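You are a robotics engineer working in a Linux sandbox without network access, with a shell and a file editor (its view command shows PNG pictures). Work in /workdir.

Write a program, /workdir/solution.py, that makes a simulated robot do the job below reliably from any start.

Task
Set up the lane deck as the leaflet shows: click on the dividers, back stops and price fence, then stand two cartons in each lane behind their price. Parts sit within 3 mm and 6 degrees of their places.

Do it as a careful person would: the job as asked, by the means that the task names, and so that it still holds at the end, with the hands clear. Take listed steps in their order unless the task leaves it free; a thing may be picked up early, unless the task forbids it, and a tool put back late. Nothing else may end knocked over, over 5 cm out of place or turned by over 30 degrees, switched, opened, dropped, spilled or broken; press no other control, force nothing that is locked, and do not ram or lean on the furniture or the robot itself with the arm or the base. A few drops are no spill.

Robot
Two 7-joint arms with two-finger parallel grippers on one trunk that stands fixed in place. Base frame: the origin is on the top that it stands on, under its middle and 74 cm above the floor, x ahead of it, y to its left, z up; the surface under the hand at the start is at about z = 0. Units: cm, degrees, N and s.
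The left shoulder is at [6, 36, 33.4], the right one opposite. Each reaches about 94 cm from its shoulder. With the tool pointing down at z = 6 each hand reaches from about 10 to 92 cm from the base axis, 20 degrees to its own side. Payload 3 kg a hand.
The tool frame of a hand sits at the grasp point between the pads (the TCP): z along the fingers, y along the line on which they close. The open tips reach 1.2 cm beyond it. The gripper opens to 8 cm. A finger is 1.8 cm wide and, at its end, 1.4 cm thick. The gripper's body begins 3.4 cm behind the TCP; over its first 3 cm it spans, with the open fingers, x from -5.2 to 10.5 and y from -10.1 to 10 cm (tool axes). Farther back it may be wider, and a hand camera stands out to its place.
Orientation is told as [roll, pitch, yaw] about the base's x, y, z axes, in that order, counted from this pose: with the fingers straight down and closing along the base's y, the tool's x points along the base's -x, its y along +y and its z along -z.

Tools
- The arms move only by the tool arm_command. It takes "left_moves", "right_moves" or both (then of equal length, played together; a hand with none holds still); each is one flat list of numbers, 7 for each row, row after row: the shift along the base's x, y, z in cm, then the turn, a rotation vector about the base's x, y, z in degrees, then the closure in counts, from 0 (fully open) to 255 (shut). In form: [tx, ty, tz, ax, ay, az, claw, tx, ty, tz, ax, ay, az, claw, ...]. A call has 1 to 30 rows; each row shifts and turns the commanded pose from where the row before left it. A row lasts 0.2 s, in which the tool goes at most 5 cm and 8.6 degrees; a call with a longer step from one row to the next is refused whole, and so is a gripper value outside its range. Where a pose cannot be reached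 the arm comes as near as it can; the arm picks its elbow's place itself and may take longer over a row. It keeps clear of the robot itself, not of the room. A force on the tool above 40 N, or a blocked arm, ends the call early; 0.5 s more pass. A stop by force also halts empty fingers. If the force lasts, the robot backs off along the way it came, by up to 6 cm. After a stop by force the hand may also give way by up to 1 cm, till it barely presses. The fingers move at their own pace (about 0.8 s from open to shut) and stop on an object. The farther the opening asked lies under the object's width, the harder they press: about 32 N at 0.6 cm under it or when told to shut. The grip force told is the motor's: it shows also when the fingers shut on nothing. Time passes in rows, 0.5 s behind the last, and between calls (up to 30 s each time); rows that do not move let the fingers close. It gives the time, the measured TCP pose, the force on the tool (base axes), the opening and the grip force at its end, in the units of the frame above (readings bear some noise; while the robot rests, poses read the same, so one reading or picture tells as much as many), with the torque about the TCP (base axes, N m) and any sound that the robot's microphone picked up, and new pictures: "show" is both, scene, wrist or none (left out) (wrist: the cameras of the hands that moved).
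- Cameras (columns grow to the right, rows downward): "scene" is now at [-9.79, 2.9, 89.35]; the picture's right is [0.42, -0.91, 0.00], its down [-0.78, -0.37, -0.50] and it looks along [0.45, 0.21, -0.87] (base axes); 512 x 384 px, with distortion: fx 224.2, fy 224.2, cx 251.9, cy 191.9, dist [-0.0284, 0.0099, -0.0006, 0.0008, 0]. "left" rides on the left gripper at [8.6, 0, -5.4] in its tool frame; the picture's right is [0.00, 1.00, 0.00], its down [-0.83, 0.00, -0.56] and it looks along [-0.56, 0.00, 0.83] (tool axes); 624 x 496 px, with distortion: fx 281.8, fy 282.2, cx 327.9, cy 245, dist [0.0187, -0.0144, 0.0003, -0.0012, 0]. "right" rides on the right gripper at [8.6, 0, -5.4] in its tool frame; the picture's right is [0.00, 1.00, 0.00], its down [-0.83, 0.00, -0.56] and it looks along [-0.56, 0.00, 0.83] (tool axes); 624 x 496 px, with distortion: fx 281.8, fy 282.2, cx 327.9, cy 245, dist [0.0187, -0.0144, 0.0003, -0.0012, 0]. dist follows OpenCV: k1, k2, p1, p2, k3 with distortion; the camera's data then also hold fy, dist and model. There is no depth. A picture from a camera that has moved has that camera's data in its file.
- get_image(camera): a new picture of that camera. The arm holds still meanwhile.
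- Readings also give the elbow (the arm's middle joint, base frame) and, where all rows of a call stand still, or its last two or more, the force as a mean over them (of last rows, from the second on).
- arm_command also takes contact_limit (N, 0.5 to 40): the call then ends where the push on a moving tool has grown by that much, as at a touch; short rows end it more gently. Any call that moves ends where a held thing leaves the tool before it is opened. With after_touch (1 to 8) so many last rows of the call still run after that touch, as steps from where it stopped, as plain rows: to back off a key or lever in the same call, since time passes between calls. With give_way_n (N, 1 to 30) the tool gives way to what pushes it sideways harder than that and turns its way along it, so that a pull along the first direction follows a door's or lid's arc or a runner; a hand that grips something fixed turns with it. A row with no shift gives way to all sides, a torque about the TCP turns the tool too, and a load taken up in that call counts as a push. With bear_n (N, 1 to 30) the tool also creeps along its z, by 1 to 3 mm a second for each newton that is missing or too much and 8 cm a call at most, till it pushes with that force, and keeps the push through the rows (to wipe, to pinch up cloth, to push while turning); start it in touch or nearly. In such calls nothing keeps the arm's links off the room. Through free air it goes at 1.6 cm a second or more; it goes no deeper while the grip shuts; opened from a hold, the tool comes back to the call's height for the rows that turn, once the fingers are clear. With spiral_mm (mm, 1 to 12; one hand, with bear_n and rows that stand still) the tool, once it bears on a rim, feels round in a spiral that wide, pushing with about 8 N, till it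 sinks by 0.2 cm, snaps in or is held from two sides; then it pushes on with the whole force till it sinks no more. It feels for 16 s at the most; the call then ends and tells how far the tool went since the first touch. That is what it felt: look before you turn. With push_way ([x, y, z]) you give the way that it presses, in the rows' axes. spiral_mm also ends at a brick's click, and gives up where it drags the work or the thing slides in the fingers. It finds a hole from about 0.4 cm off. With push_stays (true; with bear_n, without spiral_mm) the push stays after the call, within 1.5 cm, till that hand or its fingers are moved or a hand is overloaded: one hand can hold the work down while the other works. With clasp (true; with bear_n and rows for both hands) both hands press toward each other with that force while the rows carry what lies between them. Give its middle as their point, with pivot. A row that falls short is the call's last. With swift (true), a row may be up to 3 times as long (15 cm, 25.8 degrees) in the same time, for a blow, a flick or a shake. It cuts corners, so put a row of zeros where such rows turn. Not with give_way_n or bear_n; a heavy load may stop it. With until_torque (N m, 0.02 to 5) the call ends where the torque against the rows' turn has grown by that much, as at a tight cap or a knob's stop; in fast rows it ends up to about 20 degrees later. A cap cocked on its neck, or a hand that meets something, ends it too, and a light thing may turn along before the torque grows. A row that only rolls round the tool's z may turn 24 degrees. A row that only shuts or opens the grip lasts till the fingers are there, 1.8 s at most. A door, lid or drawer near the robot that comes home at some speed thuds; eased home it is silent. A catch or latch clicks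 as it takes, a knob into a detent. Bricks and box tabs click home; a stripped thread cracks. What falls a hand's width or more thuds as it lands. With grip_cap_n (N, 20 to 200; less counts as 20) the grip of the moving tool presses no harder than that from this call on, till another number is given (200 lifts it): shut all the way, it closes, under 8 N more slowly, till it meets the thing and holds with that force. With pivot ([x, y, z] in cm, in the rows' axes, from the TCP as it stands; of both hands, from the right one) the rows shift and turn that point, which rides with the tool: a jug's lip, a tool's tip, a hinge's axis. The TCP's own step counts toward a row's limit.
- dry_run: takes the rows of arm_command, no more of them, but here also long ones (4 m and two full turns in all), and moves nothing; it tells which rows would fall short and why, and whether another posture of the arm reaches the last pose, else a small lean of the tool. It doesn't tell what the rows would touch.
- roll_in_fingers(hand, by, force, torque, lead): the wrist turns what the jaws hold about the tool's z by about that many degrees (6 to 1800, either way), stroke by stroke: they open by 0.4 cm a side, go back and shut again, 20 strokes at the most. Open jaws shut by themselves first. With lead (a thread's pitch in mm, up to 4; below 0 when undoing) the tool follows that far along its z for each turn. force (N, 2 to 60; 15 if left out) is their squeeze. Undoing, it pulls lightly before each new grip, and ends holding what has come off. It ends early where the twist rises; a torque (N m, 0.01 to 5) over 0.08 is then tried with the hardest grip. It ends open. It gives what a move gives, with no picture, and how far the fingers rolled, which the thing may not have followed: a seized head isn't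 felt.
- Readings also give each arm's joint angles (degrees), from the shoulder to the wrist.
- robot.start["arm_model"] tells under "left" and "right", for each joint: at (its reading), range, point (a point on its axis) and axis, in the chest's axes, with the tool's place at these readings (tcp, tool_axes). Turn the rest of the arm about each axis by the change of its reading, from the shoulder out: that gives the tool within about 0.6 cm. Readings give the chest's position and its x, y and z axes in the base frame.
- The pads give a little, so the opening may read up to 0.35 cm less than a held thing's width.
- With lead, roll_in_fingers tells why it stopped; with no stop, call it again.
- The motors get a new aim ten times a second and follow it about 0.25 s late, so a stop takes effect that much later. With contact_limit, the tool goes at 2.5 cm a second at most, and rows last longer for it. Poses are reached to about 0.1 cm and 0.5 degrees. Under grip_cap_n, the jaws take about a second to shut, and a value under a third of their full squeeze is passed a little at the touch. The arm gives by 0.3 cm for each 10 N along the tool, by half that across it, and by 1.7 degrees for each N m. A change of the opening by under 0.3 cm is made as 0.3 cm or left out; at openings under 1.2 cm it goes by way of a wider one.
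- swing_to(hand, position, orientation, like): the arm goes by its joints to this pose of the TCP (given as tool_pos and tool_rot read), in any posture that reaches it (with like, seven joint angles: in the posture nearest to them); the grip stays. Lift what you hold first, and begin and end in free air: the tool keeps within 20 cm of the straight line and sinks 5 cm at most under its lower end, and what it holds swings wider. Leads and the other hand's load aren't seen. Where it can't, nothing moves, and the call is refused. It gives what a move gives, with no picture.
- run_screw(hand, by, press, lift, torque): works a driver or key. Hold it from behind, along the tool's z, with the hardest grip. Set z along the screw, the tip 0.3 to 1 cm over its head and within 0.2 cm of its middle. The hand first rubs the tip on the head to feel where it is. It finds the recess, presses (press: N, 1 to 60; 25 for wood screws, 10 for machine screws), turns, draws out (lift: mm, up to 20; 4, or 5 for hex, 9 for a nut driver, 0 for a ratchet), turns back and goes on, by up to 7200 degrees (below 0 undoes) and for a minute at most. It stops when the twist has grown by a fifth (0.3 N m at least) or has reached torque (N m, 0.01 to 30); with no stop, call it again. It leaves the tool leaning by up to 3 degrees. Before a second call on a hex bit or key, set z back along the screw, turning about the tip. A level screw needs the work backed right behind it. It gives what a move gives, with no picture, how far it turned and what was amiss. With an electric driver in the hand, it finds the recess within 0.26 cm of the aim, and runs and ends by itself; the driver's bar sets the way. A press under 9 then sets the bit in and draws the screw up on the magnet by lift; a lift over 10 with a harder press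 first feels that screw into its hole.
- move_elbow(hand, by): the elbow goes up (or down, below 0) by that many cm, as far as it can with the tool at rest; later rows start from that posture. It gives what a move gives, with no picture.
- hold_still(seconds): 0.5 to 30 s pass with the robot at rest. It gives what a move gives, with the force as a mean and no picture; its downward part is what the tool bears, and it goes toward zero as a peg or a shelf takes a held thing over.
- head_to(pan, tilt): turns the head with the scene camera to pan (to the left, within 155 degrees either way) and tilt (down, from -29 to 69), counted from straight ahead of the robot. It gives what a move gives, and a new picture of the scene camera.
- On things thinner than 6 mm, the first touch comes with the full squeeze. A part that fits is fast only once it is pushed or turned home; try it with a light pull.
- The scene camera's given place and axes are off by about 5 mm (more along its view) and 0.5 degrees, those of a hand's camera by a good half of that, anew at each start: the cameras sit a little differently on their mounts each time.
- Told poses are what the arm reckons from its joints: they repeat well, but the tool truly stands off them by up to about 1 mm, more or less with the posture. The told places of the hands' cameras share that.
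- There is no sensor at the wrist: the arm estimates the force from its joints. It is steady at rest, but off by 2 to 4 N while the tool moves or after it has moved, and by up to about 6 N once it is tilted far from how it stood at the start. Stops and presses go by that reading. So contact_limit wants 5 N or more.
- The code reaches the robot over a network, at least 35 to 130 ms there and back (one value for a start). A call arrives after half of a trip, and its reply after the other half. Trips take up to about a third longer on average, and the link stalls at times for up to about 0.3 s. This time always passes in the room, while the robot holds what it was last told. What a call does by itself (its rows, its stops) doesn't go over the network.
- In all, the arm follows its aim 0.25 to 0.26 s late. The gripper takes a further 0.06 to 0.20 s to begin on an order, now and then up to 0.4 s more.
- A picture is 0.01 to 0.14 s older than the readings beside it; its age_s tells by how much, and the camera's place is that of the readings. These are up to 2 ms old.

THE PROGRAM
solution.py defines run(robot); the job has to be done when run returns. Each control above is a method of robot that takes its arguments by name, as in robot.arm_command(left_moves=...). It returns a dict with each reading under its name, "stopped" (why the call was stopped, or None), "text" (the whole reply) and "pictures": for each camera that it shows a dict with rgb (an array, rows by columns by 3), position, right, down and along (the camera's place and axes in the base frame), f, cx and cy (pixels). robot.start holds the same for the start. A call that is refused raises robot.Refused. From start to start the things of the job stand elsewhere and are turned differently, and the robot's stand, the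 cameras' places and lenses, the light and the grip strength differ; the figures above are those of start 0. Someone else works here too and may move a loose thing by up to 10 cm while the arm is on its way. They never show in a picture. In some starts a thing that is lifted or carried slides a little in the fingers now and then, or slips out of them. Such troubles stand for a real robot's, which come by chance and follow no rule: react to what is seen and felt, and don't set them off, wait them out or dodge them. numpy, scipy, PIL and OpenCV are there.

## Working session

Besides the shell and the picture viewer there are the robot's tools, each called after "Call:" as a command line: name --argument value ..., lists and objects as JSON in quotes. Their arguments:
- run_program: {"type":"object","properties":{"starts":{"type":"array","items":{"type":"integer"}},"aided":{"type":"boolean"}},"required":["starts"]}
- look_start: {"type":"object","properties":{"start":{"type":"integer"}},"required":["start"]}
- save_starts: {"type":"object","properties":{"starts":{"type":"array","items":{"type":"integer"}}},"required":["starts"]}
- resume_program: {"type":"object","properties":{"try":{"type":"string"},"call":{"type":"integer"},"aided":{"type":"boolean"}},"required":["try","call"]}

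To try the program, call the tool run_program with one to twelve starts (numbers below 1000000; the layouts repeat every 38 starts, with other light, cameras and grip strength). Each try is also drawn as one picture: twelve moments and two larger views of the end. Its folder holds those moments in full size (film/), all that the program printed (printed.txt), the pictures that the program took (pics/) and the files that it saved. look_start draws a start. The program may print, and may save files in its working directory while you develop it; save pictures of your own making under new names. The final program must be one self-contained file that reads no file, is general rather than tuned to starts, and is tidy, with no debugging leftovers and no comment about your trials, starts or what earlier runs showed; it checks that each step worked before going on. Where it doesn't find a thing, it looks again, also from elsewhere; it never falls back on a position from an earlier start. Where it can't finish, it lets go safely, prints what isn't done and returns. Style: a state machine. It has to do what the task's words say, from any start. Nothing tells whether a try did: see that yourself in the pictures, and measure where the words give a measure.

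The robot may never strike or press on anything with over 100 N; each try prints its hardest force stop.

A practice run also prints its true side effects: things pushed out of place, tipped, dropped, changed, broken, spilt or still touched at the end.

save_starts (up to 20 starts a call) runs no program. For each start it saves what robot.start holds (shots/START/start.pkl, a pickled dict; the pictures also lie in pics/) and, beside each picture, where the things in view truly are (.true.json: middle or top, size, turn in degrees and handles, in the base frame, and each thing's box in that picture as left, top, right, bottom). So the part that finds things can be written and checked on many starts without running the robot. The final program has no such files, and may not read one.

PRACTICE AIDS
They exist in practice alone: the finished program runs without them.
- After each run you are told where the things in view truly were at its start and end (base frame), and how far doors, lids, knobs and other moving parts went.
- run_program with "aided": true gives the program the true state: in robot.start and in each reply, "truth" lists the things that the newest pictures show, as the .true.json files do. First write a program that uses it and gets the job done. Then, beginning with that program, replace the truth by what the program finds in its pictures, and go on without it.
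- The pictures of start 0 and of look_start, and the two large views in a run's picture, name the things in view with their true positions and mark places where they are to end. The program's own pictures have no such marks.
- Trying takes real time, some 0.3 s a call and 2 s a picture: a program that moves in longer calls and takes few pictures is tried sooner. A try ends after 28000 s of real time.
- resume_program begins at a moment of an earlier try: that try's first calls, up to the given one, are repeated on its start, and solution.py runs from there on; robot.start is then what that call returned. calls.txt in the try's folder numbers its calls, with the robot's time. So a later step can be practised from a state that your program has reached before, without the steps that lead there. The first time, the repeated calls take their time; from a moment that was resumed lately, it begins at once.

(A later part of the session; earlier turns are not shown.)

Call:
run_program --starts '[1050,1051,1052,1053,1054]'

```text
start 1050: the program ran to its end; ended at 725 s after 479 calls; force stops 0; side effects: none; picture: runs/051_start1050/film.png
truly, at the start (base frame, cm): rose soap carton middle [36.5, -29.3, 4.3], turned -77.0 degrees; rose soap carton middle [39.2, -41.4, 4.3], turned -90.0 degrees; air freshener carton middle [23.5, -31.4, 3.9], turned -123.0 degrees; air freshener carton middle [20.8, -41.9, 3.9], turned -98.0 degrees; flush block carton middle [43.3, -31.8, 3.5], turned -90.0 degrees; flush block carton middle [51.6, -40.4, 3.5], turned -99.0 degrees; moth ball carton middle [29.4, -28.6, 3.7], turned -90.0 degrees; moth ball carton middle [30.2, -40.7, 3.7], turned -23.0 degrees; lane divider middle [25.3, 37.5, 2.0],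 turned -74.0 degrees; lane divider middle [27.6, 31.4, 2.0], turned -83.0 degrees; lane divider middle [21.6, 26.3, 2.0], turned -85.0 degrees; lane divider middle [26.2, 22.0, 2.0], turned -87.0 degrees; lane divider middle [14.8, 17.6, 2.0], turned -95.0 degrees; back stop middle [35.7, 36.7, 2.8], turned -90.0 degrees; back stop middle [38.1, 23.1, 2.8], turned -93.0 degrees; back stop middle [47.6, 32.3, 2.8], turned -112.0 degrees
truly, at the end (base frame, cm): rose soap carton middle [26.3, 7.5, 5.7], turned -90.0 degrees; rose soap carton middle [23.3, 7.6, 5.7], turned -90.0 degrees; air freshener carton middle [26.9, -0.3, 5.3], turned -90.0 degrees; air freshener carton middle [23.5, -0.2, 5.3], turned 90.0 degrees; flush block carton middle [27.6, -7.9, 4.9], turned -91.0 degrees; flush block carton middle [23.7, -7.9, 4.9], turned -90.0 degrees; moth ball carton middle [26.6, -15.6, 5.1], turned -90.0 degrees; moth ball carton middle [23.3, -15.6, 5.1], turned -90.0 degrees; lane divider middle [28.4, 11.4, 3.4], turned -90.0 degrees; lane divider middle [28.4, -11.7, 3.4], turned -90.0 degrees; lane divider middle [28.4, -4.0, 3.4], turned -90.0 degrees; lane divider middle [28.4, -19.4, 3.4], turned -90.0 degrees; lane divider middle [28.4, 3.7, 3.4], turned -90.0 degrees; back stop middle [30.1, -0.1, 4.2], turned -90.0 degrees; back stop middle [30.9, -7.8, 4.2], turned -90.0 degrees; back stop middle [29.7, -15.6, 4.2], turned -90.0 degrees
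flush block carton: it is not where it was seen
the lane deck is set up

start 1051: the program ran to its end; ended at 1000 s after 605 calls; force stops 0; side effects: none; picture: runs/051_start1051/film.png
truly, at the start (base frame, cm): rose soap carton middle [42.9, -23.0, 4.3], turned -75.0 degrees; rose soap carton middle [41.7, -34.4, 4.3], turned -91.0 degrees; air freshener carton middle [20.7, -21.6, 3.9], turned -50.0 degrees; air freshener carton middle [20.7, -36.5, 3.9], turned -55.0 degrees; flush block carton middle [49.6, -24.7, 3.5], turned -102.0 degrees; flush block carton middle [47.9, -37.7, 3.5], turned -91.0 degrees; moth ball carton middle [35.0, -25.6, 3.7], turned 45.0 degrees; moth ball carton middle [34.5, -35.9, 3.7], turned -109.0 degrees; lane divider middle [31.7, 41.9, 2.0], turned -91.0 degrees; lane divider middle [24.4, 36.4, 2.0], turned -83.0 degrees; lane divider middle [29.6, 31.2, 2.0], turned -92.0 degrees; lane divider middle [31.3, 26.7, 2.0], turned -85.0 degrees; lane divider middle [30.3, 22.2, 2.0], turned -86.0 degrees; back stop middle [43.9, 35.8, 1.3], turned 20.0 degrees; back stop middle [44.5, 28.2, 2.8], turned -83.0 degrees; back stop middle [57.8, 23.7, 2.8], turned -86.0 degrees
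truly, at the end (base frame, cm): rose soap carton middle [31.3, 12.7, 5.7], turned -90.0 degrees; rose soap carton middle [28.2, 12.6, 5.7], turned -90.0 degrees; air freshener carton middle [31.9, 4.8, 5.3], turned -90.0 degrees; air freshener carton middle [28.6, 4.8, 5.3], turned -90.0 degrees; flush block carton middle [32.5, -2.9, 4.9], turned -90.0 degrees; flush block carton middle [28.7, -2.8, 4.9], turned -90.0 degrees; moth ball carton middle [31.6, -10.7, 5.1], turned 90.0 degrees; moth ball carton middle [28.3, -10.5, 5.1], turned -90.0 degrees; lane divider middle [33.4, 8.7, 3.4], turned -90.0 degrees; lane divider middle [33.4, 16.4, 3.4], turned -90.0 degrees; lane divider middle [33.4, 1.0, 3.4], turned -90.0 degrees; lane divider middle [33.4, -6.7, 3.4], turned -90.0 degrees; lane divider middle [33.4, -14.4, 3.4], turned -90.0 degrees; back stop middle [34.3, 12.5, 4.2], turned -90.0 degrees; back stop middle [35.9, -2.9, 4.2], turned -90.0 degrees; back stop middle [35.1, 4.8, 4.2], turned -89.0 degrees
price fence: it had to be pushed into the open
back stop: it was put down where it hung
the lane deck is set up

start 1052: the program ran to its end; ended at 765 s after 472 calls; force stops 0; side effects: none; picture: runs/051_start1052/film.png
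truly, at the start (base frame, cm): rose soap carton middle [39.9, -13.3, 4.3], turned -64.0 degrees; rose soap carton middle [42.0, -25.8, 4.3], turned -76.0 degrees; air freshener carton middle [18.1, -11.9, 3.9], turned -121.0 degrees; air freshener carton middle [23.7, -21.9, 3.9], turned -60.0 degrees; flush block carton middle [50.2, -16.3, 3.5], turned -129.0 degrees; flush block carton middle [53.2, -24.1, 3.5], turned -96.0 degrees; moth ball carton middle [32.8, -13.2, 3.7], turned -84.0 degrees; moth ball carton middle [32.3, -25.7, 3.7], turned -102.0 degrees; lane divider middle [39.5, 51.9, 2.0], turned -98.0 degrees; lane divider middle [27.0, 44.4, 2.0], turned -92.0 degrees; lane divider middle [23.7, 39.1, 2.0], turned -92.0 degrees; lane divider middle [30.0, 32.9, 2.0], turned -99.0 degrees; back stop middle [40.3, 45.3, 2.8], turned -91.0 degrees; back stop middle [45.2, 41.4, 2.8], turned -70.0 degrees; back stop middle [60.8, 41.7, 2.8], turned -83.0 degrees; back stop middle [54.2, 37.4, 2.8], turned -100.0 degrees
truly, at the end (base frame, cm): rose soap carton middle [31.2, 22.6, 5.7], turned -90.0 degrees; rose soap carton middle [28.1, 22.6, 5.7], turned -90.0 degrees; air freshener carton middle [28.4, 14.9, 5.3], turned 90.0 degrees; air freshener carton middle [31.9, 14.8, 5.3], turned -90.0 degrees; flush block carton middle [28.7, 7.2, 4.9], turned -90.0 degrees; flush block carton middle [32.4, 7.2, 4.9], turned -90.0 degrees; moth ball carton middle [31.5, -0.6, 5.1], turned -90.0 degrees; moth ball carton middle [28.2, -0.5, 5.1], turned -91.0 degrees; lane divider middle [33.4, -4.4, 3.4], turned -90.0 degrees; lane divider middle [33.4, 18.7, 3.4], turned -90.0 degrees; lane divider middle [33.4, 11.0, 3.4], turned -90.0 degrees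; lane divider middle [33.4, 26.4, 3.4], turned -90.0 degrees; lane divider middle [33.4, 3.3, 3.4], turned -90.0 degrees; back stop middle [35.1, 14.8, 4.2], turned -90.0 degrees; back stop middle [35.9, 7.1, 4.2], turned -90.0 degrees; back stop middle [34.3, 22.5, 4.2], turned -90.0 degrees
the lane deck is set up

start 1053: the program ran to its end; ended at 837 s after 541 calls; force stops 0; side effects: none; picture: runs/051_start1053/film.png
truly, at the start (base frame, cm): rose soap carton middle [42.7, -1.2, 4.3], turned -145.0 degrees; rose soap carton middle [43.6, -11.1, 4.3], turned -111.0 degrees; air freshener carton middle [23.3, -3.0, 3.9], turned -96.0 degrees; air freshener carton middle [13.4, -13.6, 3.9], turned -55.0 degrees; flush block carton middle [56.6, -5.3, 3.5], turned -79.0 degrees; flush block carton middle [57.7, -14.5, 3.5], turned -78.0 degrees; moth ball carton middle [34.4, -3.3, 3.7], turned -89.0 degrees; moth ball carton middle [35.5, -16.7, 3.7], turned -102.0 degrees; lane divider middle [22.5, 63.0, 2.0], turned -84.0 degrees; lane divider middle [27.4, 56.8, 2.0], turned -77.0 degrees; lane divider middle [31.5, 52.1, 2.0], turned -88.0 degrees; lane divider middle [32.2, 46.4, 2.0], turned -89.0 degrees; lane divider middle [28.6, 42.3, 2.0], turned -82.0 degrees; back stop middle [42.8, 60.8, 2.8], turned -69.0 degrees; back stop middle [43.2, 48.3, 2.8], turned -78.0 degrees; back stop middle [60.8, 52.7, 2.8], turned -55.0 degrees
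truly, at the end (base frame, cm): rose soap carton middle [31.4, 32.6, 5.7], turned -90.0 degrees; rose soap carton middle [28.2, 32.6, 5.7], turned -90.0 degrees; air freshener carton middle [31.9, 24.8, 5.3], turned -90.0 degrees; air freshener carton middle [28.5, 24.9, 5.3], turned -90.0 degrees; flush block carton middle [32.6, 17.2, 4.9], turned -90.0 degrees; flush block carton middle [28.6, 17.2, 4.9], turned -90.0 degrees; moth ball carton middle [31.6, 9.5, 5.1], turned -90.0 degrees; moth ball carton middle [28.3, 9.5, 5.1], turned -90.0 degrees; lane divider middle [33.4, 21.0, 3.4], turned -90.0 degrees; lane divider middle [33.4, 13.3, 3.4], turned -90.0 degrees; lane divider middle [33.4, 5.6, 3.4], turned -90.0 degrees; lane divider middle [33.4, 28.7, 3.4], turned -90.0 degrees; lane divider middle [33.4, 36.4, 3.4], turned -90.0 degrees; back stop middle [35.1, 24.9, 4.2], turned -90.0 degrees; back stop middle [34.7, 9.4, 4.2], turned -90.0 degrees; back stop middle [34.3, 32.6, 4.2], turned -91.0 degrees
air freshener carton: it slipped from the fingers
rose soap carton: it slipped from the fingers
the lane deck is set up

start 1054: the program ran to its end; ended at 799 s after 519 calls; force stops 0; side effects: none; picture: runs/051_start1054/film.png
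truly, at the start (base frame, cm): rose soap carton middle [41.6, -20.5, 4.3], turned -67.0 degrees; rose soap carton middle [35.4, -32.7, 4.3], turned -99.0 degrees; air freshener carton middle [30.2, -17.2, 3.9], turned -91.0 degrees; air freshener carton middle [28.5, -25.5, 3.9], turned -63.0 degrees; flush block carton middle [55.3, -20.8, 3.5], turned -100.0 degrees; flush block carton middle [50.7, -29.7, 3.5], turned -104.0 degrees; moth ball carton middle [45.8, -11.2, 3.7], turned -70.0 degrees; moth ball carton middle [34.7, -25.3, 3.7], turned -83.0 degrees; lane divider middle [26.0, 48.7, 2.0], turned -93.0 degrees; lane divider middle [30.5, 42.6, 2.0], turned -111.0 degrees; lane divider middle [26.7, 36.7, 2.0], turned -92.0 degrees; lane divider middle [33.5, 31.8, 2.0], turned -89.0 degrees; lane divider middle [29.8, 27.9, 2.0], turned -87.0 degrees; back stop middle [43.6, 45.3, 1.3], turned 50.0 degrees; back stop middle [44.3, 33.0, 2.8], turned -103.0 degrees; back stop middle [52.6, 44.0, 2.8], turned -89.0 degrees
truly, at the end (base frame, cm): rose soap carton middle [31.2, 17.6, 5.7], turned -90.0 degrees; rose soap carton middle [28.2, 17.5, 5.7], turned -90.0 degrees; air freshener carton middle [32.0, 9.9, 5.3], turned -90.0 degrees; air freshener carton middle [28.5, 9.8, 5.3], turned -90.0 degrees; flush block carton middle [32.4, 2.2, 4.9], turned -90.0 degrees; flush block carton middle [28.6, 2.1, 4.9], turned -90.0 degrees; moth ball carton middle [31.5, -5.6, 5.1], turned -91.0 degrees; moth ball carton middle [28.2, -5.5, 5.1], turned -90.0 degrees; lane divider middle [33.4, 21.4, 3.4], turned -90.0 degrees; lane divider middle [33.4, -9.4, 3.4], turned -90.0 degrees; lane divider middle [33.4, 13.7, 3.4], turned -90.0 degrees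; lane divider middle [33.4, -1.7, 3.4], turned -90.0 degrees; lane divider middle [33.4, 6.0, 3.4], turned -90.0 degrees; back stop middle [34.3, 17.6, 4.2], turned -90.0 degrees; back stop middle [34.7, -5.5, 4.2], turned -89.0 degrees; back stop middle [35.9, 2.2, 4.2], turned -90.0 degrees
the lane deck is set up
```

```bash
cd /workdir; cmp solution.py bak/final_19.py && echo same; grep -n "open(\|pickle\|truth\|imwrite\|\.save(" solution.py | head; ls runs/051_start1051/film | tail -4
python3 - <<'EOF'
from PIL import Image, ImageDraw
import glob
dirs=[f'runs/050_start{s}' for s in range(1045,1050)]+[f'runs/051_start{s}' for s in range(1050,1055)]
W,H=380,285
sheet=Image.new('RGB',(W*4,H*3))
for i,d in enumerate(dirs):
    pics=sorted(p for p in glob.glob(d+'/pics/*.png') if 'scene' not in p)
    im=Image.open(pics[-2]).convert('RGB').resize((W,H))
    ImageDraw.Draw(im).text((4,4),d[-4:],fill=(255,0,0))
    sheet.paste(im,((i%4)*W,(i//4)*H))
sheet.save('end_sheet_19.png')
EOF
```

```text
same
08_568s.png
09_780s.png
10_867s.png
11_1000s.png
```

View /workdir/runs/051_start1051/film.png

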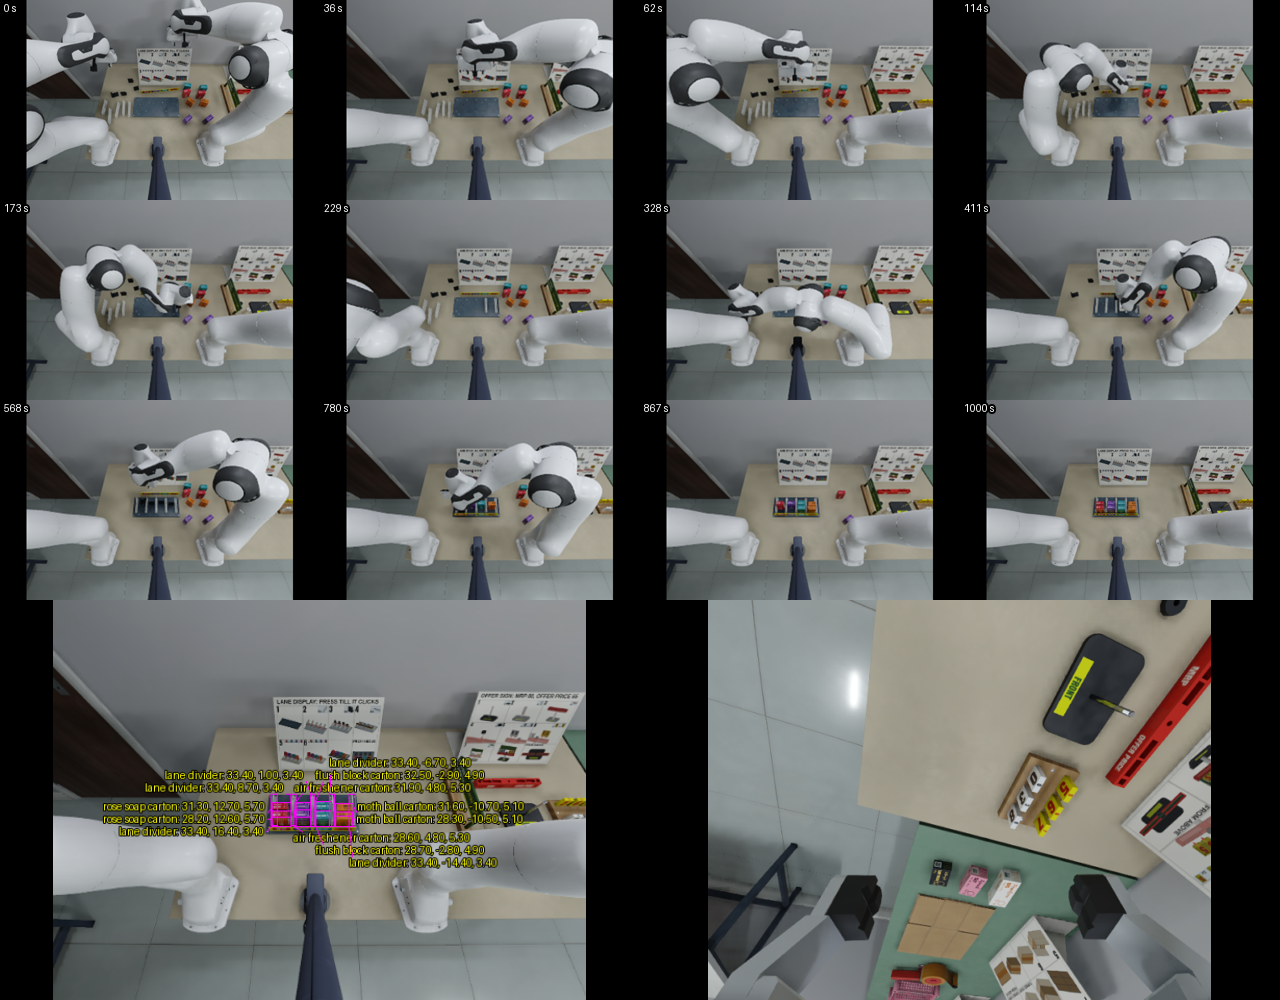

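View /workdir/end_sheet_19.png

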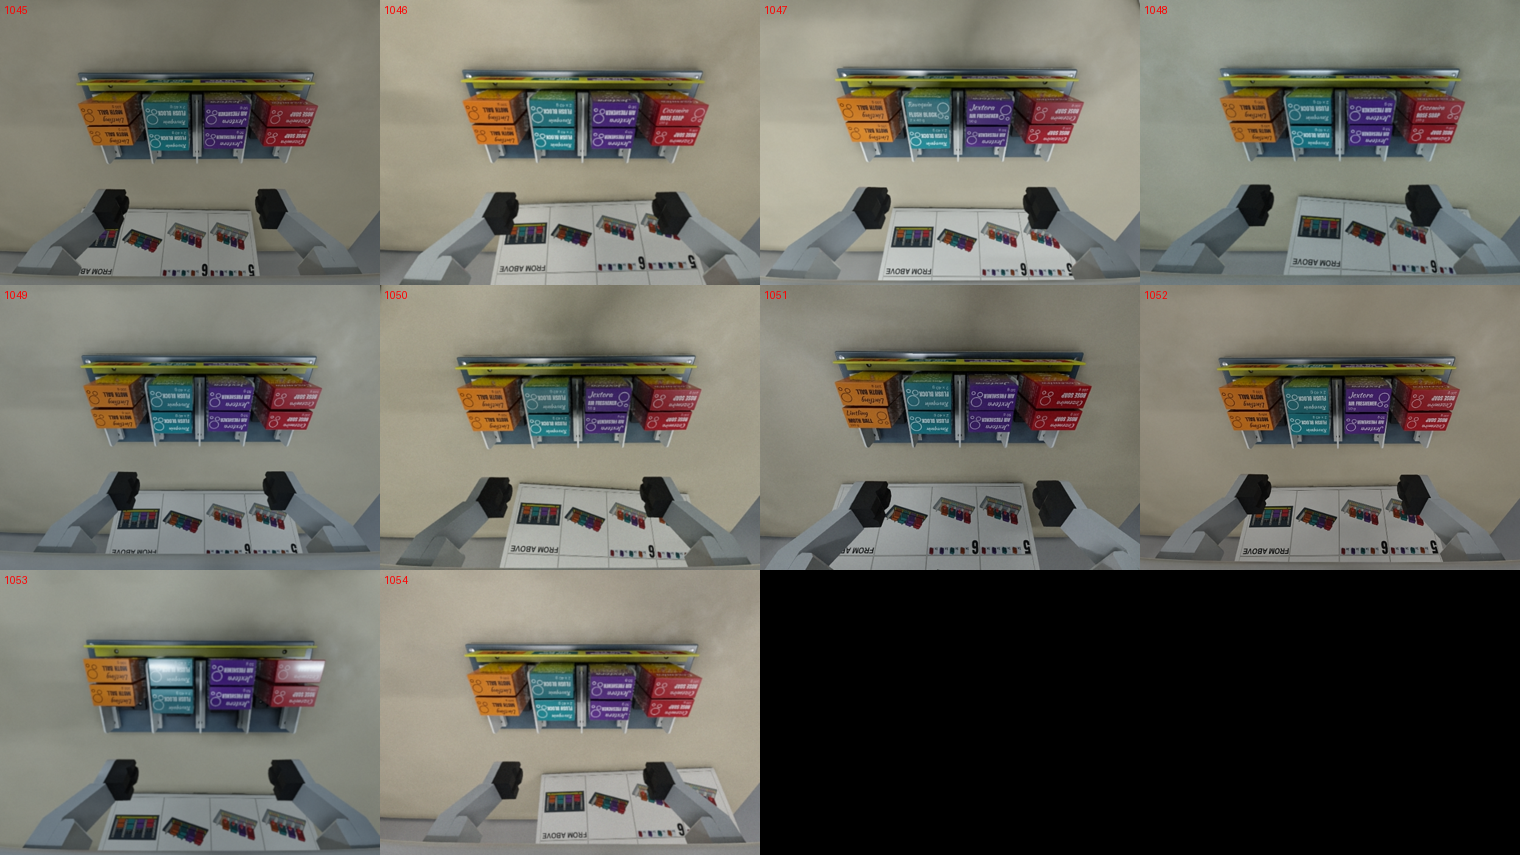

